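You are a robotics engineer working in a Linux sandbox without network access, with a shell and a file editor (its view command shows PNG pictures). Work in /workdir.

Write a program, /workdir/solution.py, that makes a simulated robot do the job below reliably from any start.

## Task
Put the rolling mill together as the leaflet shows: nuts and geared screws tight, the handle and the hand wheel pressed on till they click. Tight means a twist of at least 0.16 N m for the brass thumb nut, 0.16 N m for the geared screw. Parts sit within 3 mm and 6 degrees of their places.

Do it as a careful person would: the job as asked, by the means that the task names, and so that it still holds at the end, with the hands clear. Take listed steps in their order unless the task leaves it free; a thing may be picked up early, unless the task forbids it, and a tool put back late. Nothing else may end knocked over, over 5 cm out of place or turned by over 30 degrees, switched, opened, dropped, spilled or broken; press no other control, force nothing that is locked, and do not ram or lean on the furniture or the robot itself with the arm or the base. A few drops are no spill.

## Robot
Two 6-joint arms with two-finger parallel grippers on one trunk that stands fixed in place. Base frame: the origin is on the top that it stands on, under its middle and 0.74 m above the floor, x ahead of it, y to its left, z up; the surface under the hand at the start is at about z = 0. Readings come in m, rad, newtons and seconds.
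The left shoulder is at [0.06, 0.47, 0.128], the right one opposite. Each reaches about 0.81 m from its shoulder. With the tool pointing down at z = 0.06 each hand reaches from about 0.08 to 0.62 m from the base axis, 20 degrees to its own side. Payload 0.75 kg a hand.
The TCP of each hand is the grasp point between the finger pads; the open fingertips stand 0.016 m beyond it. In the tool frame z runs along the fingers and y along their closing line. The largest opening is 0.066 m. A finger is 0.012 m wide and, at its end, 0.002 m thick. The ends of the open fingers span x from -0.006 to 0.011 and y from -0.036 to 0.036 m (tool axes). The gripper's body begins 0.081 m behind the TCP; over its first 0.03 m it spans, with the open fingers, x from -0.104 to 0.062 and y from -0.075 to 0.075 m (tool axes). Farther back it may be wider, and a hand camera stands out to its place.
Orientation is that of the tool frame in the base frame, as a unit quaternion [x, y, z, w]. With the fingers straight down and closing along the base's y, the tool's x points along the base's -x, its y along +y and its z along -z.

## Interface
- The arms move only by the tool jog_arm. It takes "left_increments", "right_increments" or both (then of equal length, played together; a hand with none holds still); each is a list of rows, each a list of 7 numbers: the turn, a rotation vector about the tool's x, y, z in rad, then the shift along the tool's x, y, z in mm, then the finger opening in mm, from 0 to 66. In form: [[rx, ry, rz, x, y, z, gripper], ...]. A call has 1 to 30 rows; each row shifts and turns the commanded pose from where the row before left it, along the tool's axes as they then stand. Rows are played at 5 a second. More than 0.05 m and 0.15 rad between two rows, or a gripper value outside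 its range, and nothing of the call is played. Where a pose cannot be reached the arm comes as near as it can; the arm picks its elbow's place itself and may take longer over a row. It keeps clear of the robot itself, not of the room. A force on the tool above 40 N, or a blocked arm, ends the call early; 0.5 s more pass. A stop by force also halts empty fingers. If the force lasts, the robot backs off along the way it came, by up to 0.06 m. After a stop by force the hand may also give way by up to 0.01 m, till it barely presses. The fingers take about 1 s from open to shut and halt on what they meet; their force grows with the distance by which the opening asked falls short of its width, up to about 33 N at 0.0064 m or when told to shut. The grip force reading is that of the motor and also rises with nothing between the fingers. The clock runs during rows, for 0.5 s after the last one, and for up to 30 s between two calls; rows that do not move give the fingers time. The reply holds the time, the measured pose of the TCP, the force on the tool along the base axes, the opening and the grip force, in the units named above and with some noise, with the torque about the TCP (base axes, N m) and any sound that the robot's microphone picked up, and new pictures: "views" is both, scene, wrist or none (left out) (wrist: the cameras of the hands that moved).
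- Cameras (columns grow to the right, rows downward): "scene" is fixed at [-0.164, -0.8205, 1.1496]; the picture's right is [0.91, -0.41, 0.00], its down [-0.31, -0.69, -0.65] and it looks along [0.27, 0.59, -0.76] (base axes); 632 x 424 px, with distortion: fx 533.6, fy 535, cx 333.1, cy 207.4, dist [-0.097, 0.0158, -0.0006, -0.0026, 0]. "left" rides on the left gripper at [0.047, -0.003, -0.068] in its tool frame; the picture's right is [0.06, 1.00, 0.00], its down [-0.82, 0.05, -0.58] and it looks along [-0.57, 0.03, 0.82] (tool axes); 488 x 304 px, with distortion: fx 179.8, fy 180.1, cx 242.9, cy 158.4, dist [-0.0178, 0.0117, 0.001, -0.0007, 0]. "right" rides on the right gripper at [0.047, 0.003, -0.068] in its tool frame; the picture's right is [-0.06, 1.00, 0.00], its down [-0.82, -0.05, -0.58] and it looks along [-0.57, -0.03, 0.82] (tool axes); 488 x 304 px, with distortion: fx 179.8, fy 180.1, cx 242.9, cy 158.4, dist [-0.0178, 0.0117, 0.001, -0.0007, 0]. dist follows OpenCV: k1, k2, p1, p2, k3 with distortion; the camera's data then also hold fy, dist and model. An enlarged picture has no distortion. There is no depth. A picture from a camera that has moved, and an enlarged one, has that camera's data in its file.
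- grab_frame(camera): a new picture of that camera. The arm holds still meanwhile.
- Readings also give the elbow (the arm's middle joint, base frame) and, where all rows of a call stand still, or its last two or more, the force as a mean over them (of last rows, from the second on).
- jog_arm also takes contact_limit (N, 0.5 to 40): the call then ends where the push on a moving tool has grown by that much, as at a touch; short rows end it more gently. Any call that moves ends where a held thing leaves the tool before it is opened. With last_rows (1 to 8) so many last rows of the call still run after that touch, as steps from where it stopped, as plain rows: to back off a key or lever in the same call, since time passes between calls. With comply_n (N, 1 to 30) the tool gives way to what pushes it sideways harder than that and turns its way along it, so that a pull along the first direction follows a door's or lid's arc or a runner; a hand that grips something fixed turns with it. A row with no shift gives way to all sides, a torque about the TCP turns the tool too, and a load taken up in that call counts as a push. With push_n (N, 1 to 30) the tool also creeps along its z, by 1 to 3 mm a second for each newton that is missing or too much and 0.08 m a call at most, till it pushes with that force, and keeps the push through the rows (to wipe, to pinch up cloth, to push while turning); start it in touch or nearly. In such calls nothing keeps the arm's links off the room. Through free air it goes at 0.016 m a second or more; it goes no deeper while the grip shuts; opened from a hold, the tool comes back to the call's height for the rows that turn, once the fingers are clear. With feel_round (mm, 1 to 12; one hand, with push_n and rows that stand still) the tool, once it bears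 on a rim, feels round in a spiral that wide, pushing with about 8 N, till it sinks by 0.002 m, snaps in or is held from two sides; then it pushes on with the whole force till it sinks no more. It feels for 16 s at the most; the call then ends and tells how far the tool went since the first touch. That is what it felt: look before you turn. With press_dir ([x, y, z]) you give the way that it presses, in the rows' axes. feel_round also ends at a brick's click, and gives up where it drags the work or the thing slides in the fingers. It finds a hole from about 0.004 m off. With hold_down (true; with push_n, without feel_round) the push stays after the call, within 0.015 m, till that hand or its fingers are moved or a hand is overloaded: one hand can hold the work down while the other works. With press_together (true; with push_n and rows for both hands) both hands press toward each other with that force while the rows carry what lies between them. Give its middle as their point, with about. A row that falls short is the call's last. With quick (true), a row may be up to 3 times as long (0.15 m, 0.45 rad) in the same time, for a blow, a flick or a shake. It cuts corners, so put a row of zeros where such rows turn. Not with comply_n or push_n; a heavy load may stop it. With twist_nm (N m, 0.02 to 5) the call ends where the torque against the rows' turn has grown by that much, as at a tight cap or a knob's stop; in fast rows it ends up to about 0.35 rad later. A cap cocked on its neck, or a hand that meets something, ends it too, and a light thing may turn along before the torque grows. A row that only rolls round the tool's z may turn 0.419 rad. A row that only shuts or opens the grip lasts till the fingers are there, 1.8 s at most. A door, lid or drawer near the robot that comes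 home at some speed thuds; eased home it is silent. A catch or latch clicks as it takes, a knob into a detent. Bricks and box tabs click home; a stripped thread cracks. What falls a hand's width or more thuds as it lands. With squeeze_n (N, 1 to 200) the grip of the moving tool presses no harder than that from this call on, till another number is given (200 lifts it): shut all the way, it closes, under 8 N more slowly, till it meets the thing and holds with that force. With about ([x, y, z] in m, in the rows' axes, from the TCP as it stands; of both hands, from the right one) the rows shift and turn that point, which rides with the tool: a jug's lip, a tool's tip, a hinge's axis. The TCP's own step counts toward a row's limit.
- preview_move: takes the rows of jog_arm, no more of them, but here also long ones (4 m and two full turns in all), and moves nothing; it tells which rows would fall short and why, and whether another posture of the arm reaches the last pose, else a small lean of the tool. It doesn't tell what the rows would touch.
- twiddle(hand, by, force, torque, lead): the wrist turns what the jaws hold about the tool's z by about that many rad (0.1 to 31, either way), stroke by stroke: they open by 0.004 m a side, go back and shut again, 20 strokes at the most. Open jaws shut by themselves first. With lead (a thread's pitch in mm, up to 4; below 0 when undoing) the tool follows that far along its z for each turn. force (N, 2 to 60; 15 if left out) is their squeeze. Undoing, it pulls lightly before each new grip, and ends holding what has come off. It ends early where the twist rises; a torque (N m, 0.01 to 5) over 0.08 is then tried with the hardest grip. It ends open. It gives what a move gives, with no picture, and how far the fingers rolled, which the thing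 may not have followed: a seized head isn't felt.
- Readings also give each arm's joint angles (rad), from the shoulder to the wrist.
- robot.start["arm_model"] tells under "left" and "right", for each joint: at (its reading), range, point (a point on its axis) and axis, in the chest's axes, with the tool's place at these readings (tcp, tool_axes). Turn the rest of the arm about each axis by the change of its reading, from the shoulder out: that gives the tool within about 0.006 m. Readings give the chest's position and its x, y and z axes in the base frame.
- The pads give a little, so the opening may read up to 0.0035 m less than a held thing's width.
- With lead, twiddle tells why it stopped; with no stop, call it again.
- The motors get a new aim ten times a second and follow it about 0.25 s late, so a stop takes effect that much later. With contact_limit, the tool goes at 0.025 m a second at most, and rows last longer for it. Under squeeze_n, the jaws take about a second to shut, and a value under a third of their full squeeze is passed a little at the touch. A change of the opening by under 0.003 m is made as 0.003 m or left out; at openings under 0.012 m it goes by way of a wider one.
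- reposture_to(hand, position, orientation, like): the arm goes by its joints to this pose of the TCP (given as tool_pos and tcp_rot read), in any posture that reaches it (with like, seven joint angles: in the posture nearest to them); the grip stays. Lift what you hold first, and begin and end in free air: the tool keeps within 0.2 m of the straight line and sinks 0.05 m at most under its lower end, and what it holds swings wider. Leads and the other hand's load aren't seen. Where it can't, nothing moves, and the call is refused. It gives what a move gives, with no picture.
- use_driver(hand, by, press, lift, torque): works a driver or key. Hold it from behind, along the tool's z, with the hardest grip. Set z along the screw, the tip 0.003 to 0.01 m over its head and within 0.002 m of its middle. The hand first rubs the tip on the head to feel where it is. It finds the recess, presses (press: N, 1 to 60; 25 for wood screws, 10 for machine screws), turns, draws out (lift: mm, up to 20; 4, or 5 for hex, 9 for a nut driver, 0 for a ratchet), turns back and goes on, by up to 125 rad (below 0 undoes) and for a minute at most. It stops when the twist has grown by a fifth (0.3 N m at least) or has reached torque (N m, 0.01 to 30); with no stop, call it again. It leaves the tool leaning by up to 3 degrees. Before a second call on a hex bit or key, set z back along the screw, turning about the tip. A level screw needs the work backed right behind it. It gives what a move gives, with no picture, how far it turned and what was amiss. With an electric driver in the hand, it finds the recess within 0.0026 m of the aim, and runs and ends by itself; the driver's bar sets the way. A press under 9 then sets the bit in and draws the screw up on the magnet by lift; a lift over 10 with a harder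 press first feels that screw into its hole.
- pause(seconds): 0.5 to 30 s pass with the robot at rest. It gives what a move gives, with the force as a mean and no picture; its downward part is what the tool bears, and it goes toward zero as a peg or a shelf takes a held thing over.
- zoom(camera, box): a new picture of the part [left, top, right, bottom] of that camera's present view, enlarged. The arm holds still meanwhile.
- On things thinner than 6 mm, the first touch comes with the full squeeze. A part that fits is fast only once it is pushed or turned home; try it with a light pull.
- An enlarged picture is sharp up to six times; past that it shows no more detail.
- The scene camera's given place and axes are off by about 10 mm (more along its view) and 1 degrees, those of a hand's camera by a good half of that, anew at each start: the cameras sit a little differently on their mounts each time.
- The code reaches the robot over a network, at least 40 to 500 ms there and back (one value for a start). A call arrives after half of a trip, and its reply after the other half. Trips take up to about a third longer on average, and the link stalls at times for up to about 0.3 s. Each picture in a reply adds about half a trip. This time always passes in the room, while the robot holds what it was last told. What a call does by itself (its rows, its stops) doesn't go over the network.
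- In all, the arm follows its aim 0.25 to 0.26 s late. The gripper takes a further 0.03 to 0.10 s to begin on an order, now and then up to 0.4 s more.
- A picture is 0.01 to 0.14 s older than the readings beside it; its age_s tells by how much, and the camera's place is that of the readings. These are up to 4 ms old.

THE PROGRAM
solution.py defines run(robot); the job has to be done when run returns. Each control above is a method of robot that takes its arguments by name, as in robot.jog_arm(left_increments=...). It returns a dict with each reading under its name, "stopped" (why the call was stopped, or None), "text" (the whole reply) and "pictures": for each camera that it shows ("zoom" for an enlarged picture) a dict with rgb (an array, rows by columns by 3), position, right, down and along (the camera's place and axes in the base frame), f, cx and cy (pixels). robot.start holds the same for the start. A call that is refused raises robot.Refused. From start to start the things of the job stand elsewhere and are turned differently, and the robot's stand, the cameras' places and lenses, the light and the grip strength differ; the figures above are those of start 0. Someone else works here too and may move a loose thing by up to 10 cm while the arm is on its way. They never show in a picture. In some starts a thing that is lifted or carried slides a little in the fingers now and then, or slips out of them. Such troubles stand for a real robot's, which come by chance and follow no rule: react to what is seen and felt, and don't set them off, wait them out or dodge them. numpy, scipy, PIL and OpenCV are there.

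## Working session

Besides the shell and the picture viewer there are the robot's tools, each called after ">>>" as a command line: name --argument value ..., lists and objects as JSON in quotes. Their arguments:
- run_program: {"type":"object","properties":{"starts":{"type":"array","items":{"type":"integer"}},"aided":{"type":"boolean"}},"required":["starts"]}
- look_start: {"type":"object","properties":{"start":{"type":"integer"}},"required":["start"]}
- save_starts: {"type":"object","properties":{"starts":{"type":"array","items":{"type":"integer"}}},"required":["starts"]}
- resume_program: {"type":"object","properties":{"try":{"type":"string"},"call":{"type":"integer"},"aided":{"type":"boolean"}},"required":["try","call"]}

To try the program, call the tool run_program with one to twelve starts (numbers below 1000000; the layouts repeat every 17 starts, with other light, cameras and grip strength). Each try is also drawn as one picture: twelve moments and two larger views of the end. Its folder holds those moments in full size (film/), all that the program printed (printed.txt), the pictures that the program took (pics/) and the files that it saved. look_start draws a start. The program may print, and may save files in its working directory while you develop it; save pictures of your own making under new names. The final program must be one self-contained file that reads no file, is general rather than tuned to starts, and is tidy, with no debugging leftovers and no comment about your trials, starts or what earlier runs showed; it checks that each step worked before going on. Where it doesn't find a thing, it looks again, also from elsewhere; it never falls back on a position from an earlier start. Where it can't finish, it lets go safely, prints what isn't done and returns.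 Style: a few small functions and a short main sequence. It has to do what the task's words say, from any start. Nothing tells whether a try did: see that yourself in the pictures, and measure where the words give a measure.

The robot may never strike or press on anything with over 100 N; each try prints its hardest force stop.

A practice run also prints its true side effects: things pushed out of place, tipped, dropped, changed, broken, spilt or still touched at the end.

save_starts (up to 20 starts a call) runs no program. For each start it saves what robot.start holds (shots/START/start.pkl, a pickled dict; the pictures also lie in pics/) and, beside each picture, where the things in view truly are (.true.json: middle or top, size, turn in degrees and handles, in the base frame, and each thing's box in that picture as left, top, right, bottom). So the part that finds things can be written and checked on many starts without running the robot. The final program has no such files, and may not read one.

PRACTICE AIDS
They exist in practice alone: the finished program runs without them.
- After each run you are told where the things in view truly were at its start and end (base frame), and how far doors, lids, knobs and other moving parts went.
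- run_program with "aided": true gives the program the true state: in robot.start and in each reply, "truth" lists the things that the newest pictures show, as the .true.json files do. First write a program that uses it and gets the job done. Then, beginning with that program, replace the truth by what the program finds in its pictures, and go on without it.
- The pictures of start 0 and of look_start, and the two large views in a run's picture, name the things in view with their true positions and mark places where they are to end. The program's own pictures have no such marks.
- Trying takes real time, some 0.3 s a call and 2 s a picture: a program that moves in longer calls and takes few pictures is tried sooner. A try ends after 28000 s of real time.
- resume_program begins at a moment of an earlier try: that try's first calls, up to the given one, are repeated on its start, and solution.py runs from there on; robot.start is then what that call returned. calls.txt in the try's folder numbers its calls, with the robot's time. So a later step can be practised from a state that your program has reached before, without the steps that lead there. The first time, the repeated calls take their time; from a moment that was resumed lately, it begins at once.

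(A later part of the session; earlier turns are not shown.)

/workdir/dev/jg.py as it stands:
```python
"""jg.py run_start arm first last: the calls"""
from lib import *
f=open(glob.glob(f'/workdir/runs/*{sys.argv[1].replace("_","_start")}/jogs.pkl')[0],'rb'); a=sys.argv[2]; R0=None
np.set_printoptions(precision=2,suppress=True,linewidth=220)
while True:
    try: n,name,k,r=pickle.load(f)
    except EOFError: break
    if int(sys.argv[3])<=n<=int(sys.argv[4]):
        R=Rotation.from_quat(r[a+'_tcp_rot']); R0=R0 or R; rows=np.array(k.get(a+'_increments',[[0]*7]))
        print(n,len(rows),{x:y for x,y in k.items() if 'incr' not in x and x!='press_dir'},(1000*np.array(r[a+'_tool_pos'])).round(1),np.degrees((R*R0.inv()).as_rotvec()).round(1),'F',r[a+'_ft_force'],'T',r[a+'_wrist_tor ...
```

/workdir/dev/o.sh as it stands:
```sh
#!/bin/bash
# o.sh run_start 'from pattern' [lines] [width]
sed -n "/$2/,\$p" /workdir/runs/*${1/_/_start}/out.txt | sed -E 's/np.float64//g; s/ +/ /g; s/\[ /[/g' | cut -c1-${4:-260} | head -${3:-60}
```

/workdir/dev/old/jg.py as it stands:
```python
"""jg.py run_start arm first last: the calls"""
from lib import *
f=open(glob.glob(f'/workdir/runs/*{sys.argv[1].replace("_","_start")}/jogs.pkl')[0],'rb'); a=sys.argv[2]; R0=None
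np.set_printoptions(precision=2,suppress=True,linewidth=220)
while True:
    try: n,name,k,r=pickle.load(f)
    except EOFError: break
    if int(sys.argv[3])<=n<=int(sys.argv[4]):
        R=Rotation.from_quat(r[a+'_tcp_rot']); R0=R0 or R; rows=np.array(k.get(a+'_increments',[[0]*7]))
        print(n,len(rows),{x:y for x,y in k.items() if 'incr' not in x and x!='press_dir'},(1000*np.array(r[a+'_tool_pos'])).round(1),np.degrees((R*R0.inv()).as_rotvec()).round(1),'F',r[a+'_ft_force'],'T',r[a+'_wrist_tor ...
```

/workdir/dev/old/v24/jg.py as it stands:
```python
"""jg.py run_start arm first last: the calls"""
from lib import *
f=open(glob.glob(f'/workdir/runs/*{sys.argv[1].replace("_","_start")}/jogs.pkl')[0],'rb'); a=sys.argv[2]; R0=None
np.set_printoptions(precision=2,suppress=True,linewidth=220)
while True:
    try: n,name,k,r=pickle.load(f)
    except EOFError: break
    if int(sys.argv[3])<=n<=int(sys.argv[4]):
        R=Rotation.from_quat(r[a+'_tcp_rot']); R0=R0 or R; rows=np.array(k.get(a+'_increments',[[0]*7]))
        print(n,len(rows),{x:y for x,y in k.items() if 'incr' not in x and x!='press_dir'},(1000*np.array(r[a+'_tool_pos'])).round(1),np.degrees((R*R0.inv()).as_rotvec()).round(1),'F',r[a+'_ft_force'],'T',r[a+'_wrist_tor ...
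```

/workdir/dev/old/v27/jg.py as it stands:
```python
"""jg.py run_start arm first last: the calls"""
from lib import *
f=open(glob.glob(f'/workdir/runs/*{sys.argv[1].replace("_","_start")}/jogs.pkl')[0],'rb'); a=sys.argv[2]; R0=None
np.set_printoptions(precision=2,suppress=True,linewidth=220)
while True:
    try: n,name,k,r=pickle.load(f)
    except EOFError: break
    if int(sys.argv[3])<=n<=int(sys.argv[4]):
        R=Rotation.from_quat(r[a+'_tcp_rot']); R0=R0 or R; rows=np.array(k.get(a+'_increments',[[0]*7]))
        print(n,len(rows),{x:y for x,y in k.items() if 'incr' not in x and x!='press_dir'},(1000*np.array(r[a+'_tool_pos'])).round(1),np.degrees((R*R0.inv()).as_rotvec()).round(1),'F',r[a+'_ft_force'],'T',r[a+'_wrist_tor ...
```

```bash
cd /workdir/dev; export OMP_NUM_THREADS=1 OPENBLAS_NUM_THREADS=1; ls ../runs/027_start35; grep -a -n "pressed 20\|inspect" ../runs/027_start35/out.txt | tail -5 | cut -c1-80; python jg.py 027_35 right 864 878 | sed -E "s/ q \[[^]]*\]//" | cut -c1-190; python jg.py 027_35 right 896 908 | sed -E "s/ q \[[^]]*\]//" | cut -c1-190; ./o.sh 027_36 'STEP 19' 60 190 | grep "pressed\|inspect\|relax\|pop"
```

```text
calls.txt
cp_0.pkl
cp_1.pkl
cp_10.pkl
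cp_11.pkl
cp_12.pkl
cp_13.pkl
cp_14.pkl
cp_15.pkl
cp_16.pkl
cp_17.pkl
cp_18.pkl
cp_19.pkl
cp_2.pkl
cp_3.pkl
cp_4.pkl
cp_5.pkl
cp_6.pkl
cp_7.pkl
cp_8.pkl
cp_9.pkl
cp_start.pkl
film
film.png
jogs.pkl
out.txt
pics
printed.txt
solution.py
views
400:[866 1826s v228]   pressed 20 [295.83 -50.85  70.02] [ -4.3 -23.2  -1.3] Tru
408:[877 1842s v230]   inspect 0.79 [ 9.71 -1.12 -0.71] [-3.5  2.5 -0. ]
410:[880 1847s v232]   inspect 0.81 [ 9.87 -1.24 -0.03] [-3.6  2.  -0. ]
424:[898 1883s v236]   pressed 20 [296.58 -51.3   69.03] [ -3.7 -24.5  -0.3] Tru
432:[909 1898s v238]   inspect 0.88 [ 2.32 -1.09 -0.42] [0.7 0.7 0. ]
864 8 {'push_n': 12, 'comply_n': 2} [296.9 -48.9  70.2] [0. 0. 0.] F [-1.9, -12.0, -2.4] T [-0.03, -0.06, 0.12] 0.0548 
865 8 {'push_n': 16, 'comply_n': 2} [297.3 -48.3  70.1] [-0.8  0.4 -1. ] F [-4.5, -17.9, -1.9] T [-0.14, 0.0, 0.08] 0.0548 
866 8 {'push_n': 20, 'comply_n': 2} [295.9 -46.8  70.1] [-1.6  0.3 -1.6] F [-4.3, -23.2, -1.3] T [-0.1, -0.03, 0.15] 0.0548 snap
867 3 {} [295.8 -46.7  70. ] [-1.1 -0.1 -1.5] F [-0.4, -12.8, 3.8] T [-0.42, 0.08, 0.02] 0.0548 
868 3 {} [295.4 -46.9  70.1] [-0.8 -0.2 -1.2] F [3.9, -4.8, -0.2] T [-0.32, 0.03, 0.03] 0.0548 
869 3 {} [295.3 -46.9  70.1] [-0.6 -0.2 -1.2] F [6.2, -3.8, -2.2] T [-0.34, -0.05, 0.0] 0.0548 
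870 3 {} [295.2 -47.   70.2] [-0.5 -0.1 -1.3] F [4.9, -3.3, -3.0] T [-0.31, -0.11, -0.02] 0.0548 
871 3 {} [295.2 -47.   70.2] [-0.4  0.  -1.2] F [3.4, -4.9, -1.0] T [-0.31, -0.06, -0.04] 0.0548 
872 3 {} [295.3 -47.1  70.2] [-0.3 -0.  -1.1] F [2.1, -4.5, 0.2] T [-0.31, -0.08, -0.01] 0.0548 
873 2 {} [289.1 -41.   71.1] [ 0.8  0.2 -0.5] F [2.9, 0.5, -1.3] T [-0.09, -0.03, -0.04] 0.0661 
874 6 {} [271.6 -54.2  82.8] [ 3.6 -1.3  4.6] F [5.2, 16.9, -1.7] T [-0.08, 0.03, 0.48] 0.0661 pop
875 10 {} [293.8 -84.3 160.3] [ 14.5  18.4 -31.7] F [-0.5, -0.2, -2.5] T [0.08, -0.07, -0.02] 0.0658 
878 14 {} [320.5 -75.6 163.8] [ 3.4 20.9 29.5] F [-3.5, -2.7, -1.0] T [0.04, -0.11, 0.0] 0.0658 
896 8 {'push_n': 12, 'comply_n': 2} [297.  -49.3  69.2] [0. 0. 0.] F [-5.2, -15.9, -0.4] T [-0.13, 0.11, 0.13] 0.0542 
897 8 {'push_n': 16, 'comply_n': 2} [296.6 -48.7  68.9] [-0.3 -0.  -1.1] F [-3.2, -17.6, -0.1] T [-0.04, -0.01, 0.1] 0.0542 
898 8 {'push_n': 20, 'comply_n': 2} [296.6 -47.2  69.1] [-1.6 -0.1 -1. ] F [-3.7, -24.5, -0.3] T [-0.1, -0.07, 0.28] 0.0542 snap
899 3 {} [296.6 -47.1  69. ] [-1.3 -0.5 -0.7] F [1.4, -13.0, 2.5] T [-0.43, 0.02, 0.1] 0.0542 
900 3 {} [296.3 -47.2  69.1] [-0.9 -0.5 -0.4] F [4.4, -6.3, -0.7] T [-0.41, -0.08, 0.02] 0.0542 
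901 3 {} [295.4 -47.5  69. ] [-0.6 -0.4 -0.6] F [4.4, -4.7, -0.8] T [-0.35, -0.06, -0.02] 0.0542 
902 3 {} [295.3 -47.6  69.1] [-0.4 -0.3 -0.6] F [4.4, -1.9, -1.7] T [-0.33, -0.16, -0.04] 0.0542 
903 3 {} [295.2 -47.6  69.1] [-0.2 -0.3 -0.6] F [2.9, -4.4, -1.7] T [-0.33, -0.09, -0.02] 0.0542 
904 3 {} [295.3 -47.7  69.1] [-0.1 -0.2 -0.5] F [3.9, -3.4, -0.7] T [-0.3, -0.05, -0.07] 0.0542 
905 2 {} [287.8 -40.1  71.7] [ 1.2 -0.3  0.4] F [2.6, 1.6, -0.8] T [-0.06, 0.02, -0.05] 0.0661 
906 6 {} [281.4 -65.9  79.9] [ 3.1 -0.8  1.7] F [3.8, 3.3, 0.9] T [-0.04, -0.09, -0.05] 0.0661 
907 9 {} [280.6 -72.7 166. ] [ 15.7  17.6 -27.1] F [0.0, 0.5, -2.4] T [0.07, -0.08, -0.01] 0.0661 
[843 1573s v220] pressed 12 [289.29 -49.08 69.64] [-2.3 -13.2 -1.2] False
[844 1575s v220] pressed 16 [289.36 -48.64 69.7 ] [-3.1 -16.9 -2.4] False
[845 1577s v220] pressed 20 [289.02 -47.23 69.76] [-4.4 -21.9 -0.8] True
[846 1578s v220] relax [0.5 -12.1 4.3] [289. -47.24 69.57]
[847 1580s v220] relax [4. -2.9 -0.4] [288.5 -47.34 69.67]
[852 1585s v222] inspect 0.81 [9.99 -0.93 -0.51] [-3.1 2.7 -0. ]
[855 1590s v224] inspect 0.92 [9.15 -1.36 -0.3 ] [-3.2 2.7 -0. ]
[870 1616s v228] pressed 12 [288.19 -48.98 70.33] [-2.4 -11.7 -1.8] False
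[871 1618s v228] pressed 16 [288.08 -48.15 70.06] [-3.3 -17.6 -1.1] False
[872 1620s v228] pressed 20 [287.97 -47. 70.2 ] [-4.4 -24.1 -0.3] True
[873 1621s v228] relax [-0.5 -10.4 2.4] [287.92 -46.98 70. ]
[874 1622s v228] relax [3.5 -5.7 0.3] [287.71 -47.09 70.03]
[875 1624s v228] relax [3.3 -4.7 -0.4] [287.64 -47.16 70.02]
[876 1625s v228] relax [4.9 -1. -1.3] [286.85 -47.36 70.13]
[877 1626s v228] relax [3.1 -3.6 -2.1] [286.72 -47.37 70.15]
[878 1627s v228] relax [2.9 -3.4 -0.8] [286.64 -47.45 70.18]
[883 1633s v230] inspect 0.88 [2.13 -0.88 -0.57] [0.5 0.6 0. ]
```

```bash
cd /workdir/dev; tail -20 /tmp/dry.txt; grep -c Traceback /tmp/dry/out.txt; wc -l *.py | tail -40; cat mk.sh
```

```text
0
   266 survey.py
     9 sv.py
    10 t1.py
    17 t10.py
    11 t11.py
    34 t12.py
    13 t13.py
    15 t14.py
    17 t15.py
    19 t16.py
     7 t17.py
    18 t18.py
    20 t19.py
    10 t2.py
    11 t20.py
    13 t21.py
    29 t22.py
    13 t23.py
    21 t24.py
    13 t25.py
    16 t26.py
    15 t27.py
    21 t3.py
    14 t4.py
    11 t5.py
    16 t6.py
    12 t7.py
    11 t8.py
    14 t9.py
    23 tp.py
    20 tp2.py
   150 view.py
   198 world.py
    81 x1.py
    21 x2.py
    23 x3.py
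    10 x4.py
    17 x5.py
    29 x6.py
  4434 total
#!/bin/bash
# mk.sh experiment.py -> solution.py with the harness
cd /workdir/dev; cat head.py geom.py kinem.py shape.py view.py parts.py kinds.py arm.py calib.py survey.py sight.py grasp.py world.py steps.py start.py plan.py harness.py "$@" > ../solution.py
```

```bash
cd /workdir/dev; cat steps.py
```

```text
# ---------------------------------------------------------------- the leaflet

class Step:
    """A part and its seat in the frame's axes. It comes in along `way`, meets its first narrow place `entry` mm before
    the seat, may be let go between the two heights of `drop`, and stays at the height `rest` till it is screwed or pressed home.
    A block slides down its slot pressed `outward`, so as to pass the end of the roller."""

    def __init__(self, kind, seat, entry, drop=(0, 0), rest=0.0, way=Z, outward=0.0):
        self.kind, self.seat, self.entry, self.drop, self.rest, self.way, self.outward = kind, seat, entry, drop, rest, way, outward

    def place(self, cell, thing, where=None):
        """The seat as a place; or else the pose on the way there at which the part got stuck."""
        frame = cell.frame.pose
        way, heights = frame[:3, :3] @ self.way, (0, self.entry + 8)
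        if where is None:
            return Place(cell, thing, frame @ self.seat, way, heights, self.drop, 30 if self.kind is NUT else 180)
        return Place(cell, thing, where, way, heights)

    def at(self, cell, seat, height):
        return cell.frame.pose @ pose(self.way * height) @ seat


ENDS, LYING = (-1, 1), spin(Y, 90)
STEPS = [*[Step(SHORT, shift(48 * a, 0, 34), 84, (14, 23)) for a in ENDS],
         Step(PLAIN, shift(z=56.5) @ LYING, 17),
         *[Step(TALL, shift(48 * a, 0, 56), 62, (0, 6), outward=2.5 * a) for a in ENDS],
         Step(GROOVED, shift(z=90.3) @ LYING, 17),
         *[Step(BLACK, shift(48 * a, 0, 91), 27, (5, 8), outward=2.5 * a) for a in ENDS],
         Step(TABLE, shift(0, -42.2, 14), 14),
         Step(GUARD, shift(-75, 0, 14), 13),
         Step(BRIDGE, shift(z=118), 28),
         *[Step(WASHER, shift(48 * a, 26 * a, 128), 18, (3, 9)) for a in ENDS],
         *[Step(NUT, shift(48 * a, 26 * a, 130), 16, (7.5, 7.5), 7.4) for a in ENDS],
         *[Step(SCREW, shift(48 * a, 0, 110), 18, (9.5, 9.5), 9.3) for a in ENDS],
         Step(GEAR, shift(z=150), 10),
         Step(HANDLE, shift(z=170), 10, (4.5, 5.5), 1.2),
         Step(WHEEL, shift(69, 0, 56.5) @ LYING, 19.5, (3.5, 3.5), 2.6, way=X)]
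```

```bash
cd /workdir/dev; cat arm.py
```

```text
# ---------------------------------------------------------------- moving an arm

MOUNTS = {1: nudge(np.r_[47, -3, -68, np.radians([-28.05, -26.41, 83.61])]),
          -1: nudge(np.r_[47, 3, -68, np.radians([-26.82, -28.51, 90.24])])}
DOWN = pose(turn=np.diag([-1.0, 1.0, -1.0]))
STRETCH, OPEN = 597.0, 66.0
HAND_CORNERS = np.array([[x, y, z, 1] for x, z, reach in ((-104, -92, 22), (62, -55, 13), (-25, -81, 75), (25, -81, 75), (0, -260, 45))
                         for y in (-reach, reach)], float)


class Mishap(Exception):
    """Something did not go as planned."""


class Slip(Mishap):
    """A part has left the fingers."""


class Arm:
    """One arm. `q` are the joint readings, `errors` its joint offsets and the step that its camera is off by, `slack` how
    far the command leads the joints, `hold` the width of what is held and `rear` the room behind the shoulder."""

    def __init__(self, robot, name):
        self.robot, self.name, self.side = robot, name, 1 if name == 'left' else -1
        self.errors, self.slack, self.opening, self.parked = np.zeros(12), np.zeros(6), OPEN, False
        self.held, self.hold, self.rear, self.bumps, self.clicked, self.played = None, 0.0, 200.0, 0, False, np.eye(4)
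        self.note(robot.start)

    def note(self, reply):
        """Take in the readings of a reply; the tool's pose is read more finely than the joints are."""
        get = lambda key: np.array(reply[f'{self.name}_{key}'], float)
        q = get('joint angles')[[0, 1, 3, 4, 5, 6]]
        read = pose(1000 * get('tool_pos'), Rotation.from_quat(get('tcp_rot')).as_matrix())
        weight = np.array([12, 12, 12, 1500, 1500, 1500.0])
        J = weight[:, None] * jacobian(q, self.side)
        self.q = q + np.linalg.solve(J.T @ J + 1000 ** 2 * np.eye(6), J.T @ (weight * step_of(inv(forward(q, self.side)[0]) @ read)))
        self.force, self.width, self.reply = get('ft_force'), 1000 * float(get('grip_width')), reply
        self.twist = -get('wrist_torque') @ read[:3, 2]
        self.clicked |= any(sound in str(reply.get('heard')) for sound in ('snap', 'click'))
        return reply

    @property
    def tool(self):
        return forward(self.q + self.errors[:6], self.side)[0]

    @property
    def mount(self):
        return MOUNTS[self.side] @ nudge(self.errors[6:])

    @property
    def camera(self):
        return self.tool @ self.mount

    def joints(self, T):
        return backward(T, self.side)[0] - self.errors[:6]

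    def reaches(self, T):
        """Whether the arm can take these poses, clear of its limits and without leaning far out backwards."""
        q, far = backward(T, self.side)
        q = q - self.errors[:6]
        behind = -300 * np.sin(q[..., 1])
        return ((q > LOW) & (q < HIGH)).all(-1) & (far < STRETCH) & (q[..., 4] > 0.25) & (np.abs(q[..., 0]) < 2.0) & \
            (np.abs(q[..., 3]) < 2.0) & (behind * np.sin(q[..., 0]) < self.rear) & (behind < 200)

    def effort(self, T):
        """A cost of these poses: for leaning, for stretching and for twisting the wrist."""
        q, far = backward(T, self.side)
        cost = (np.arccos(np.clip(-T[..., 2, 2], -1, 1)) / 0.6) ** 2 + (np.maximum(far - 570, 0) / 25) ** 2 + (q[..., 5] / 2.6) ** 4
        return np.where(self.reaches(T), cost + 0.3 * q[..., 3] ** 2, np.inf)

    def eased(self, T):
        """The pose, leaned about the tool point in the arm's own plane as little as it takes to reach it."""
        across = np.cross(Z, unit((T[:3, 3] - shoulder(self.side)) * [1, 1, 0]))
        leans = np.array(sorted(np.arange(-60, 61, 3), key=abs))
        poses = np.tile(T, (len(leans), 1, 1))
        poses[:, :3, :3] = Rotation.from_rotvec(np.outer(np.radians(leans), across)).as_matrix() @ T[:3, :3]
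        return poses[self.reaches(poses).argmax()]

    def softness(self, q):
        """How far each joint sags at q, and how far its friction lets it rest from its command."""
        T, elbow = forward(q, self.side)
        wrist = T[:3, 3] - HAND * T[:3, 2] - shoulder(self.side)
        wrist, elbow = np.array([wrist, elbow - shoulder(self.side)]) @ unit(wrist * [1, 1, 0]) / 1000
        return np.array([[0, 34 * wrist + 22 * elbow, 30 * (wrist - elbow), 0, 0, 0], [2.3, 1 + 27 * wrist, 7, 2.2, 3, 3]]) / 1000

    def aim(self, q):
        """The command under which the soft joints rest at q."""
        return forward(q + self.slack - self.softness(q)[0], self.side)[0]

    def rows(self, path):
        rows, last, aim = [], self.q, self.aim(self.q)
        for q in path:
            band = self.softness(q)[1]
            self.slack = np.clip(self.slack + 10 * (q - last), -band, band)
            step = step_of(inv(aim) @ self.aim(q))
            parts = int(max(np.linalg.norm(step[:3]) / 48, np.linalg.norm(step[3:]) / 0.145)) + 1
            for k in range(parts):
                back = nudge(step * k / parts)[:3, :3].T
                rows.append([*step[3:] / parts, *back @ step[:3] / parts])
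            last, aim = q, self.aim(q)
        return rows

    def jog(self, rows, **options):
        """Play rows of turns and shifts; whether one of the options stopped them."""
        self.played = chained(self.played, rows)
        rows = [[float(v) for v in row] + [float(np.clip(self.opening, 0, OPEN))] for row in rows]
        for first in range(0, len(rows), 30):
            stopped = self.note(self.robot.jog_arm(**{self.name + '_increments': rows[first:first + 30]}, **options))['stopped']
            if stopped or {'push_n', 'comply_n'} & set(options):
                self.slack = np.zeros(6)
            if self.held and self.width < self.hold - 4:
                raise Slip(f'the {self.held.kind.name} slipped out of the fingers')
            if stopped and not {'contact_limit', 'push_n', 'twist_nm', 'comply_n'} & set(options):
                self.bumps += 1
                raise Mishap(f'the {self.name} arm was stopped: {stopped}')
            if stopped:
                return True
        return False

    def follow(self, path, touching=False, **options):
        """Go through these joint angles. Where the arm rests short of them in free air, its sag was misjudged."""
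        stopped = self.jog(self.rows(path) + [np.zeros(6)], **options)
        if not stopped:
            band = np.inf if touching else self.softness(self.q)[1]
            self.slack = np.clip(self.slack + path[-1] - self.q, -band, band)
        return stopped

    def line(self, goal, pace=25.0, start=None):
        """Joint angles, row by row, along a straight line that begins and ends gently."""
        start = self.tool if start is None else start
        turn = Rotation.from_matrix(start[:3, :3].T @ goal[:3, :3]).as_rotvec()
        n = int(max(np.linalg.norm(goal[:3, 3] - start[:3, 3]) / pace, np.linalg.norm(turn) / 0.1) * 1.4) + 2
        return self.joints(np.array([pose(start[:3, 3] + s * (goal[:3, 3] - start[:3, 3]), start[:3, :3] @ cv2.Rodrigues(s * turn)[0])
                                     for s in gently(n)]))

    def go(self, goal, within=2.0, tries=2, pace=25.0, **options):
        """Move in a straight line, and again while the arm rests too far off; whether it was stopped."""
        for _ in range(tries):
            stopped = self.follow(self.line(goal, pace), **options)
            if stopped or self.off(goal) < within:
                break
        return stopped

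    def off(self, goal):
        step = step_of(inv(goal) @ self.tool)
        return np.linalg.norm(step * [1, 1, 0.5, 40, 40, 40])

    def sweep(self, start, goal, pace=40.0):
        """Joint angles, row by row, with all joints turning evenly."""
        a, b = self.joints(start), self.joints(goal)
        n = int(max(np.abs((b - a)[:3]).max() * 450 / pace, np.abs(b - a).max() / 0.2, angle_between(start, goal) / 7.5) * 1.2) + 3
        return a + np.outer(gently(n), b - a)

    def play(self, rows, **options):
        """Play rows as they are, keeping track of how far the command leads the joints; whether they were stopped."""
        command = chained(self.aim(self.q), rows)
        stopped = self.jog(rows, **options)
        if not stopped:
            self.slack = backward(command, self.side)[0] + self.softness(self.q)[0] - self.q
        return stopped

    def settle(self):
        """Take back the lead of the command, so that the joints do not creep on."""
        ahead, self.slack = self.aim(self.q), np.zeros(6)
        self.jog([np.roll(step_of(inv(ahead) @ self.aim(self.q)), 3)])

    def adjust(self, goal):
        """A short move, after which the command leads the joints no more than it did before."""
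        start, slack, self.played = self.tool, self.slack, np.eye(4)
        if not self.go(goal, within=1.2, tries=3, pace=6, contact_limit=20):
            self.jog([np.roll(step_of(inv(start @ self.played) @ self.tool), 3)])
            self.slack = slack

    def grip(self, opening, rest=1, **options):
        self.opening = opening
        self.play([np.zeros(6)] * rest, **options)

    def roll(self, turn, pace, **options):
        """Turn the hand about its own axis, by at most `pace` rad a row; whether it was stopped."""
        n = int(abs(turn) / pace) + 1
        return self.play([[0, 0, turn / n, 0, 0, 0]] * n, **options)

    def push(self, force, way, rows=2, **options):
        """Press along a direction of the base frame."""
        self.jog([np.zeros(6)] * rows, push_n=force, press_dir=[float(v) for v in way @ self.tool[:3, :3]], **options)

    def relax(self):
        """Take the command back till the hand hardly pushes, so that it does not spring when it comes free."""
        for _ in range(6):
            if np.linalg.norm(self.force) > 5:
                self.jog([np.r_[0, 0, 0, 0.3 * self.force @ self.tool[:3, :3]], np.zeros(6), np.zeros(6)])
                say('  relax', self.force, self.tool[:3, 3])

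    def zoom(self, box):
        """An enlarged picture of at least the box (left, top, right, bottom) in the camera's pixels."""
        half = np.clip(max(box[2] - box[0], (box[3] - box[1]) * 488 / 304) / 2, 41, 243) * np.array([1, 304 / 488])
        middle = np.clip([(box[0] + box[2]) / 2, (box[1] + box[3]) / 2], half, [488, 304] - half)
        reply = self.robot.zoom(camera=self.name, box=[int(round(v)) for v in (*middle - half, *middle + half)])
        return View(reply['pictures']['zoom'], self)

    def zoom_on(self, points, margin=8):
        """An enlarged picture that holds these points, given in the camera's axes."""
        pixels = np.clip([243, 158] + 180 * points[:, :2] / np.maximum(points[:, 2:], 20), 0, [488, 304])
        return self.zoom([*pixels.min(0) - margin, *pixels.max(0) + margin])

    def fingers(self):
        """The fingers as a thing that may hide others from the camera."""
        return jaw_shape(self.width), inv(self.mount)


def chained(T, rows):
    """The pose to which rows of turns and shifts lead."""
    return functools.reduce(lambda last, row: last @ nudge(np.roll(row, 3)), rows, T)


def gently(n):
    """n shares of a way, the last being 1, with small steps at both ends."""
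    steps = np.minimum(np.minimum(np.arange(n) + 0.7, np.arange(n)[::-1] + 0.4), 2.5)
    return np.cumsum(steps) / steps.sum()


def angle_between(A, B):
    return np.degrees(np.linalg.norm(step_of(inv(A) @ B)[3:]))
```

```bash
cd /workdir/dev; cat plan.py
```

```text
# ---------------------------------------------------------------- taking and putting

def reach_for(cell, carry):
    """Bring the open fingers round the part, looking at it on the way; whether it lies as the plan took it to."""
    arm, thing, hold = carry.arm, carry.source.thing, carry.grasp.tool
    arm.opening, thing.pose = carry.take[2], carry.take[1] @ inv(hold)
    cell.travel(arm, arm.eased(thing.pose @ hold @ shift(z=-65)))
    believed = Thing(thing.kind, thing.pose)
    if not (thing.sure or cell.identify(arm, thing, 0.44)):
        raise Mishap(f'the {thing.kind.name} is not there')
    if thing.kind is not believed.kind or angle_between(thing.pose, believed.pose) > 6 or np.linalg.norm(thing.middle - believed.middle) > 8:
        return False
    arm.go(arm.eased(thing.pose @ hold @ shift(z=-25)), within=3)
    if not cell.see_part(arm, thing, [thing.pose]):
        raise Mishap(f'the {thing.kind.name} is not where it was')
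    arm.go(thing.pose @ hold, within=1.3, tries=3, pace=10, **{'contact_limit': 20} if carry.source.margin < 0 else {})
    say('  at part', round(thing.share, 2), dif(thing.pose @ hold, arm.tool), arm.force)
    if arm.off(thing.pose @ hold) > 4:
        raise Mishap(f'the hand does not get to the {thing.kind.name}')
    if carry.grasp.grazes:
        arm.go(shift(z=-2.5) @ thing.pose @ hold, tries=1, pace=3, touching=True)
        arm.push(6, -Z, 5)
        say('  grazed', dif(thing.pose @ hold, arm.tool), arm.force)
    return True


def lift(cell, carry):
    """Shut the fingers on the part and lift it."""
    arm, thing, grip = carry.arm, carry.source.thing, inv(carry.arm.tool) @ carry.source.thing.pose
    arm.grip(0.0, rest=2, squeeze_n=200)
    say('  gripped', round(arm.width, 2), 'of', carry.grasp.width, 'force', arm.reply[arm.name + '_finger_force'])
    if abs(arm.width - carry.grasp.width + 0.5) > 3:
        raise Mishap(f'the fingers missed the {thing.kind.name}')
    thing.grip, thing.sure = shift(y=-apply(grip @ carry.grasp.tool, (2.5, 0, 13))[1]) @ grip, False
    arm.held, arm.hold = thing, arm.width
    if arm.go(pose(carry.source.way * max(40, carry.source.heights[-1])) @ arm.tool, tries=1, pace=15, contact_limit=25):
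        let_go(arm, carry.take[2])
        raise Mishap(f'the {thing.kind.name} is stuck')
    before = thing.grip
    seen = cell.see_load(arm)
    say('  in hand', seen, round(thing.share, 2), round(arm.width, 2), dif(before, thing.grip))


def let_go(arm, opening):
    thing, arm.held = arm.held, None
    thing.pose, thing.grip = arm.tool @ thing.grip, None
    arm.grip(opening, rest=2)


def withdraw(cell, arm, way, far):
    """Draw the open hand back from what it has let go, along its own axis or along `way`, whichever is freer."""
    ways = (-arm.tool[:3, 2], way)
    rooms = [sum(cell.room(pose(each * h) @ arm.tool, arm.opening, most=2) for h in (6, 12, 20, 30)) for each in ways]
    arm.go(arm.eased(pose(ways[int(rooms[1] > rooms[0] + 1)] * far) @ arm.tool), tries=1, pace=15)


def set_down(cell, arm, where, opening):
    """Stand the held part on the table in this pose."""
    thing = arm.held
    cell.travel(arm, arm.eased(shift(z=45) @ where @ inv(thing.grip)))
    cell.see_load(arm)
    arm.go(shift(z=8) @ where @ inv(thing.grip), pace=15)
    for _ in range(2):
        if (arm.tool @ thing.grip)[2, 3] > where[2, 3] + 1.5:
            arm.go(shift(z=-3) @ where @ inv(thing.grip), tries=1, pace=4, touching=True, contact_limit=20)
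    say('  set down', dif(where, arm.tool @ thing.grip), arm.force)
    let_go(arm, opening)
    thing.pose = where
    withdraw(cell, arm, Z, 55)


def lay_aside(cell, arm):
    """Lay the held part on a free spot, whichever way up it is held."""
    thing, turns = arm.held, np.array([spin(Z, turn) for turn in range(0, 360, 30)])
    tools = []
    for spot, T in itertools.product(free_spots(cell, thing), turns @ pose(turn=arm.tool[:3, :3])):
        low = min(apply(T @ thing.grip, thing.kind.shape.skin)[:, 2].min(), apply(T, hand_shape(round(arm.width)).skin)[:, 2].min() - 3)
        tools.append(shift(*spot, -low) @ T)
    tools.sort(key=lambda T: float(arm.effort(T)))
    tool = next((T for T in tools if cell.room(shift(z=10) @ T, min(arm.width + 16, OPEN)) > 8), tools[0])
    set_down(cell, arm, tool @ thing.grip, arm.width + 16)


class Fitting:
    """A held part on its way into its seat."""

    def __init__(self, cell, carry, step):
        self.cell, self.arm, self.thing, self.step = cell, carry.arm, carry.arm.held, step
        self.seat = step.seat @ inv(carry.target.pose) @ carry.put[1] @ inv(carry.grasp.tool)
        self.planned, self.release = carry.put[1], carry.put[3]

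    @property
    def way(self):
        return self.cell.frame.pose[:3, :3] @ self.step.way

    @property
    def offset(self):
        """From the seat to the part, in the frame's axes."""
        return (inv(self.cell.frame.pose) @ self.arm.tool @ self.thing.grip)[:3, 3] - self.seat[:3, 3]

    @property
    def height(self):
        return self.offset @ self.step.way

    @property
    def aside(self):
        return np.linalg.norm(np.cross(self.offset, self.step.way))

    def aim(self, height, outward=0.0):
        return self.step.at(self.cell, shift(x=outward) @ self.seat, height) @ inv(self.thing.grip)

    def approach(self):
        over = 160 - apply(self.seat, self.thing.kind.shape.skin)[:, 2].min() if self.step.way is Z else 0
        self.cell.travel(self.arm, self.arm.eased(self.aim(max(over, self.step.entry + 25))))
        if over > self.step.entry + 40:
            self.look()

    def look(self):
        f0, g0 = self.cell.frame.pose, self.thing.grip
        ok = self.cell.see_mill(self.arm), self.cell.see_load(self.arm)
        say('  look', ok, 'mill', round(self.cell.frame.share, 2), dif(f0, self.cell.frame.pose), 'load', round(self.thing.share, 2), dif(g0, self.thing.grip), self.offset)
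        last = self.aim(self.release)
        if not ok[0]:
            raise Mishap('the mill is not where it was')
        if not ok[1] or angle_between(last, self.planned) > 8 and (
                not self.arm.reaches(last) or self.cell.room(last, self.arm.width + 4, most=2) < -2):
            raise Mishap(f'the {self.thing.kind.name} has shifted in the fingers')

    def line_up(self):
        """Hold the part just before its first narrow place, as exactly as the camera and the joints allow."""
        self.arm.go(self.aim(self.step.entry + 12), within=3, pace=15)
        self.look()
        for _ in range(4):
            self.arm.go(self.aim(min(self.height - 2, self.step.entry + 3) if self.aside < 2.5 else self.height), tries=1, pace=3, touching=self.height < self.step.entry + 1)
            say('  near', self.offset, angle_between(self.aim(0), self.arm.tool).round(2))
            if self.aside < 1.8 and self.height < self.step.entry + 5.5:
                break

    def sink(self, height, enough, pace, outward=0.0):
        """Move in to this height; whether the part got as far as `enough`. If it seems not to, it may have slid in the fingers."""
        for _ in range(2):
            before = self.height
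            if before > enough:
                self.arm.go(self.aim(height, outward), tries=1, pace=pace, touching=True, contact_limit=16)
                say('  sink', self.offset, 'to', height, self.arm.force)
            if self.height > before - 6:
                break
        if self.height > enough:
            g0 = self.thing.grip
            seen = self.cell.see_load(self.arm)
            say('  short', seen, round(self.thing.share, 2), dif(g0, self.thing.grip), self.offset)
        return self.height <= enough and self.aside < 7

    def feel(self, enough):
        """Feel round for the way in; whether the part got as far as `enough`."""
        self.arm.push(6, -self.way, feel_round=3)
        say('  felt', self.offset, self.arm.force)
        self.arm.relax()
        say('  relaxed', self.offset, self.arm.force)
        return self.height <= enough and self.aside < 7

    def enter(self):
        """Move in till the part may be let go; whether it got there."""
        entered, deep, outward = self.step.entry - 3.5, self.release + 2.5, self.step.outward
        if not (self.sink(max(self.step.entry - 7, self.release - 1.5), entered, 3) or self.feel(entered)):
            return False
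        for side in (1, -1, 1.6) if outward else (0,):
            if side not in (0, 1):
                self.arm.go(self.aim(self.height + 6, side * outward), tries=1, pace=3, touching=True)
            if self.sink(self.release - 1.5, deep, 7, side * outward):
                return True
        return self.feel(deep)

    def draw_out(self):
        """Go back to before the first narrow place; whether the part came along."""
        self.arm.go(pose(self.way * (self.step.entry + 9 - self.height)) @ self.arm.tool, tries=2, pace=6, contact_limit=14)
        say('  drawn out', self.offset, self.arm.force)
        return self.height > self.step.entry


def insert(cell, carry, step):
    """Bring the held part into its seat and let it go there; gives the seat, turned as the part is."""
    fitting, arm = Fitting(cell, carry, step), carry.arm
    for each in cell.arms:
        each.clicked = False
    try:
        fitting.approach()
        for _ in range(4):
            fitting.line_up()
            if fitting.enter() or not fitting.draw_out():
                break
        else:
            raise Mishap(f'the {step.kind.name} does not go in')
        if step.kind is WHEEL and fitting.height < step.rest + 4:
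            press_home(cell, arm, -fitting.way, comply_n=2)
            arm.relax()
    except Slip as slip:
        say('SLIP', slip, fitting.offset)
        if fitting.aside > 15:
            raise
    let_go(arm, carry.put[2])
    withdraw(cell, arm, fitting.way, 35)
    return fitting.seat


def inspect(cell, step, thing, seat, rest):
    """Look whether a part stands in its seat at the height `rest`, and again from elsewhere if it seems not to.
    It is left with the pose in which it was seen."""
    arm, found, spins = cell.busy, None, step.kind is HANDLE and rest > 0
    stands = [(rest, 0)] + [(h, 0) for h in {*np.arange(5, 21, 5.0), step.entry} if rest + 3 < h <= step.entry]
    stands += [(rest, turn) for turn in range(-85, 90, 10) if step.kind is HANDLE]
    for look in range(3):
        thing.pose = step.at(cell, seat, rest)
        cell.view_from_best(arm, thing, elsewhere=look > 0)
        if not cell.see_mill(arm):
            cell.find_mill(arm)
            continue
        aimed, way = Thing(thing.kind, step.at(cell, seat, rest)), cell.frame.pose[:3, :3] @ step.way
        guesses = [step.at(cell, seat, height) @ spin(Z, turn) for height, turn in stands]
        if cell.see_part(arm, thing, guesses, 0.7 + 1.8 * np.abs(way), (1, 1, 3) if step.kind is HANDLE else 3):
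            offset = thing.middle - aimed.middle
            say('  inspect', round(thing.share, 2), cell.frame.pose[:3, :3].T @ offset, dif(aimed.pose, thing.pose)[3:])
            turn = np.degrees(np.abs(step_of(inv(aimed.pose) @ thing.pose)[3:]))
            if offset @ way < 2.8 and np.linalg.norm(np.cross(offset, way)) < 2.8 and (turn < (7, 7, 180 if spins else 5)).all():
                return True
            if found is not None:
                return False
            found = thing.pose
    if found is None:
        raise Mishap(f'the {step.kind.name} is not in the mill')
    thing.pose = found
    return False


# ---------------------------------------------------------------- screwing and pressing home

THREADS = {NUT: (1.25, 21.6, 5, 15), SCREW: (1.5, 49, 41, 8)}  # lead, width of the head, height of the fingertips, light squeeze
STROKE, FREE_RUN = 5.2, 34.0  # rad: one turn of the wrist, and how far a thread surely runs before it seats
TIGHT, ENOUGH = 0.25, 0.19  # N m: the twist aimed at, and the least that will do if the fingers slip


def press_home(cell, arm, way, **options):
    """Press harder and harder till it clicks, or till the hand has gone too far for that."""
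    start = arm.tool[:3, 3]
    for force in (12, 16, 20, 24, 27, 30):
        if not cell.clicked and np.linalg.norm(arm.tool[:3, 3] - start) < 12:
            arm.push(force, way, 8, **options)
            say('  pressed', force, arm.tool[:3, 3], arm.force, arm.clicked)


def come_over(cell, step, thing, tip, opening, roll):
    """Bring a hand upright over a part in the mill, with its last joint at `roll`, and look at the part from there.
    Gives the arm and the pose in which the fingertips are at the part's height `tip`."""
    upright = shift(*thing.pose[:3, 3] + Z * (tip + 16)) @ DOWN
    arm = min(cell.arms, key=lambda each: backward(upright, each.side)[1])
    upright = upright @ spin(Z, np.degrees(arm.side * arm.joints(upright)[5] + roll))
    if step.kind.turn:
        upright = nearest([pose(upright[:3, 3], flattened(thing.pose)[:3, :3]) @ DOWN @ spin(Z, turn) for turn in (0, 180)], upright)
    arm.opening, hold = opening, inv(pose(thing.pose[:3, 3])) @ upright
    cell.travel(arm, arm.eased(shift(z=40) @ upright))
    arm.go(arm.eased(shift(z=22) @ upright), within=3)
    before = thing.pose  #dbg
    if not cell.see_part(arm, thing, [thing.pose], (3, 3, 1)):
        raise Mishap(f'the {step.kind.name} is not where it was')
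    say('  over', arm.name, round(thing.share, 2), dif(before, thing.pose))
    return arm, pose(thing.pose[:3, 3]) @ hold


def clasp(arm, width, squeeze):
    """Shut the fingers on a head of about this width."""
    arm.grip(0.0, rest=1 + (squeeze > 30), squeeze_n=squeeze)
    if arm.width < width - 7:
        raise Mishap('the fingers missed the head')


def run_down(arm, width, squeeze, fast):
    """One stroke with a light grip, of which so many rad go fast; whether the twist rose."""
    clasp(arm, width, squeeze)
    return any(arm.roll(turn, pace, twist_nm=0.1) for turn, pace in ((fast, 0.41), (STROKE - fast, 0.1)) if turn > 0.05)


def pull_tight(arm, width):
    """Turn on in small steps with the hardest grip; the highest twist felt beyond the wrist's own friction."""
    arm.roll(0.06, 0.1)
    friction, peak = max(arm.twist, 0.0), 0.0
    log = []  #dbg
    clasp(arm, width, 200)
    for k in range(16):
        if peak < TIGHT and (k < 10 or peak > 0.1):
            arm.roll(0.025 if arm.twist > friction + 0.07 else 0.04, 0.1)
            peak = max(peak, arm.twist - friction)
            log.append(round(float(arm.twist), 2))  #dbg
    say('  pulled', round(friction, 2), log, round(arm.width, 1))
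    return peak


def come_to(arm, goal, within):
    """Bring the open fingers to their place round a head, if they are off it."""
    if arm.off(goal) > within:
        arm.adjust(goal)
    if arm.off(goal) > 4.5:
        raise Mishap('the fingers do not get round the head')


def tighten(cell, step, thing):
    """Run a nut or a screw down its thread and pull it tight; whether it is tight."""
    lead, width, tip, squeeze = THREADS[step.kind]
    left = np.clip((inv(cell.frame.pose) @ thing.pose)[2, 3] - step.seat[2, 3], 0, step.rest + 1)
    arm, start = come_over(cell, step, thing, tip, width + 12, -STROKE / 2)
    turned, peaks, seated = 0.0, [0.0], False
    arm.settle()
    for _ in range(18):
        goal = shift(z=-min(lead * turned / 2 / np.pi, left)) @ start
        come_to(arm, goal, 1.8)
        before = arm.q[5]
        d0 = dif(goal, arm.tool)  #dbg
        if seated:
            peaks.append(pull_tight(arm, width))
            seated = peaks[-1] > 0.1
        else:
            seated = run_down(arm, width, squeeze, np.clip(FREE_RUN - turned, 0, STROKE)) or turned > FREE_RUN
        turn = abs(arm.q[5] - before)
        say('  stroke', d0[:3], round(turned + turn, 1), seated, 'w', round(arm.width, 1), 'twist', round(arm.twist, 2), arm.tool[:3, 3] - goal[:3, 3])
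        arm.grip(width + 12, squeeze_n=200)
        if max(peaks) > (TIGHT if len(peaks) < 4 else ENOUGH) or len(peaks) > 6:
            break
        if arm.tool[2, 3] < goal[2, 3] - 3:
            arm.adjust(shift(z=3) @ arm.tool)
        if arm.roll(-turn, 0.41, twist_nm=0.16):
            raise Mishap('the open fingers catch on something')
        if not seated:
            arm.play([[0, 0, 0, 0, 0, lead * turn / 2 / np.pi]])
        turned += turn
    arm.go(arm.eased(shift(z=30) @ arm.tool), tries=1)
    return max(peaks) > ENOUGH


def square_handle(cell, arm, thing, touch):
    """Turn the loose handle by its hub till its bar lies along the mill; gives the hand's pose `touch`, turned with it."""
    for _ in range(4):
        guesses = [flattened(thing.pose, thing.pose[2, 3]) @ spin(Z, turn) for turn in range(-90, 90, 15)]
        if not (cell.see_mill(arm) and cell.see_part(arm, thing, guesses, (2, 2, 1), (1, 1, 5))):
            break
        turn = (heading_of(inv(cell.frame.pose) @ thing.pose) + 90) % 180 - 90
        touch = nearest([pose(touch[:3, 3], flattened(thing.pose)[:3, :3]) @ DOWN @ spin(Z, half) for half in (0, 180)], touch)
        say('  handle turn', round(turn, 1), round(thing.share, 2), round(cell.frame.share, 2))
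        if abs(turn) < 2:
            return touch
        arm.go(arm.eased(shift(z=22) @ touch), within=3)
        arm.go(shift(z=-8) @ touch, within=1.2, tries=3, pace=6)
        arm.grip(0.0, squeeze_n=15)
        arm.roll(np.radians(turn), 0.05)
        arm.grip(40, squeeze_n=200)
        touch, thing.pose = touch @ spin(Z, turn), thing.pose @ spin(Z, -turn)
        arm.go(arm.eased(shift(z=22) @ touch), within=3)
    if abs((heading_of(inv(cell.frame.pose) @ thing.pose) + 90) % 180 - 90) > 3.5:
        raise Mishap('the handle does not lie along the mill')
    return touch


def press_handle(cell, step, thing):
    """Press the handle home with the tips of the shut fingers; whether it clicked."""
    arm, touch = come_over(cell, step, thing, 25.5, 40, 0)
    if not cell.clicked:
        touch = square_handle(cell, arm, thing, touch)
    arm.grip(0.0, squeeze_n=200)
    arm.go(touch @ shift(-4, 0, -3), pace=6, tries=3, within=1.5, touching=True)
    press_home(cell, arm, -Z)
    arm.go(arm.eased(shift(z=30) @ arm.tool), tries=1)
    arm.opening = 40
    return cell.clicked


def press_wheel(cell, step, thing):
    """Press the wheel home with a fingertip on each side of its hole; whether it clicked."""
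    face, way = cell.frame.pose @ shift(*step.seat[:3, 3] + X * (step.rest + 21.6)), cell.frame.pose[:3, 0]
    options = [(arm, face @ spin(Y, lean) @ DOWN @ spin(Z, roll) @ shift(-edge, 0, -16))
               for arm in cell.arms for lean in (55, 45, 35) for roll, edge in ((0, 9), (180, -1))]
    arm, touch = min(options, key=lambda each: each[0].effort(each[1]) / 10 + each[1][2, 2] * -3 - cell.room(pose(way * 12) @ each[1], 20, most=10))
    arm.opening = 20
    cell.travel(arm, arm.eased(pose(way * 25 + Z * 25) @ touch))
    if not cell.see_mill(arm):
        raise Mishap('the mill is not where it was')
    touch = cell.frame.pose @ shift(*step.seat[:3, 3] + X * (step.rest + 21.6)) @ inv(face) @ touch
    arm.go(pose(way * 12) @ touch, pace=10)
    arm.go(pose(way * 2) @ touch, pace=4, tries=3, within=1.5, touching=True)
    say('  at wheel', touch[:3, 2], touch[:3, 0], dif(touch, arm.tool), arm.force)
    press_home(cell, arm, -way, comply_n=2)
    arm.go(pose(way * 25) @ arm.tool)
    return cell.clicked


def fasten(cell, step, thing, seat):
    """Screw or press a part home from where it rests; whether it is fast and in its place."""
    for _ in range(4):
        try:
            fast = {HANDLE: press_handle, WHEEL: press_wheel}.get(step.kind, tighten)(cell, step, thing)
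        except Mishap as mishap:
            say('MISHAP', mishap)
            get_clear(cell.busy)
            fast = False
        if inspect(cell, step, thing, seat, 0) and fast:
            return True
    return False


# ---------------------------------------------------------------- the job

def get_clear(arm):
    """Open an empty hand and raise it."""
    if not arm.parked:
        arm.grip(max(arm.opening, arm.width + 12), squeeze_n=200)
        arm.go(arm.eased(shift(z=np.clip(260 - arm.tool[2, 3], 0, 60)) @ arm.tool), tries=1)


def recover(cell, arm, thing):
    """After a mishap with a part: get the hand free and forget where the part was. Gives the point to look near."""
    with contextlib.suppress(Mishap):
        if arm.held and arm.width > arm.hold - 4:
            lay_aside(cell, arm)
    with contextlib.suppress(Mishap):
        if arm.held:
            thing.pose, thing.grip, arm.held = arm.tool @ thing.grip, None, None
        get_clear(arm)
    if not cell.frame.sure:
        cell.find_mill(arm)
    cell.things.remove(thing)
    if thing.share < 0.65:
        cell.doubted.append(thing)
    return thing.middle


def choose(cell, step):
    """The loose part to use for a step, or None. A bearing not yet seen from close by may be of either height."""
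    things = [thing for thing in cell.loose() if thing.kind is step.kind or thing.kind in twins(step.kind) and not thing.sure]
    thing = min(things, default=None, key=lambda each: (each.kind is not step.kind, not each.sure,
                                                        np.linalg.norm(each.middle - apply(cell.frame.pose, step.seat[:3, 3]))))
    if thing:
        thing.kind = step.kind
    return thing


def bring(cell, step, carry, target):
    """Carry a part to its seat or to a stop on the way; gives the seat if it got there."""
    if not reach_for(cell, carry):
        return None
    lift(cell, carry)
    if carry.target is target:
        return insert(cell, carry, step)
    return set_down(cell, carry.arm, carry.put[1] @ inv(carry.grasp.tool), carry.put[2])


def install(cell, step):
    """Carry out a step of the leaflet; whether it is done. A part that twice sits badly is taken out and looked at afresh."""
    lost, stuck, misfits = None, None, 0
    for _ in range(14):
        if not stuck and (lost is not None or not choose(cell, step)):
            search(cell, step.kind, lost)
        thing, lost = stuck or choose(cell, step), None
        if not thing or sum(arm.bumps for arm in cell.arms) > 6:
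            say('none known'); return False
        source, target = step.place(cell, thing, thing.pose) if stuck else Place(cell, thing, thing.pose), step.place(cell, thing)
        carry, stuck = stuck and misfits % 2 == 0 and part_way(source, target) or plan(source, target), None
        if not carry:
            say('no plan', thing.kind.name, thing.middle.round(), round(angle(thing.pose[:3, 2], Z)))
            cell.things.remove(thing)
            cell.doubted.append(thing)
            lost = thing.middle
            continue
        say('PLAN', thing.kind.name, thing.middle.round(), carry.arm.name, round(carry.cost, 1), 'w', carry.grasp.width, 'tilt', round(angle(carry.take[1][:3, 2], -Z)), round(angle(carry.put[1][:3, 2], -Z)), 'drop', round(carry.put[3], 1), 'direct' if carry.target is target else carry.target.pose[:3, 3], 'BOLD' * (source.margin < 0))
        try:
            seat = bring(cell, step, carry, target)
            if seat is None:
                continue
            rest = 0 if step.kind is WHEEL and cell.clicked else step.rest
            if not inspect(cell, step, thing, seat, rest):
                stuck, thing.sure, misfits = thing, True, misfits + 1
                continue
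            done = not rest or fasten(cell, step, thing, seat)
        except Mishap as mishap:
            say('MISHAP', mishap, carry.arm.tool[:3, 3].round())
            carry.grasp.discourage()
            lost = recover(cell, cell.busy, thing)
            continue
        thing.seat = seat
        cell.place_mill(cell.frame.pose)
        cell.rebuild_mill()
        return done
    return False
```

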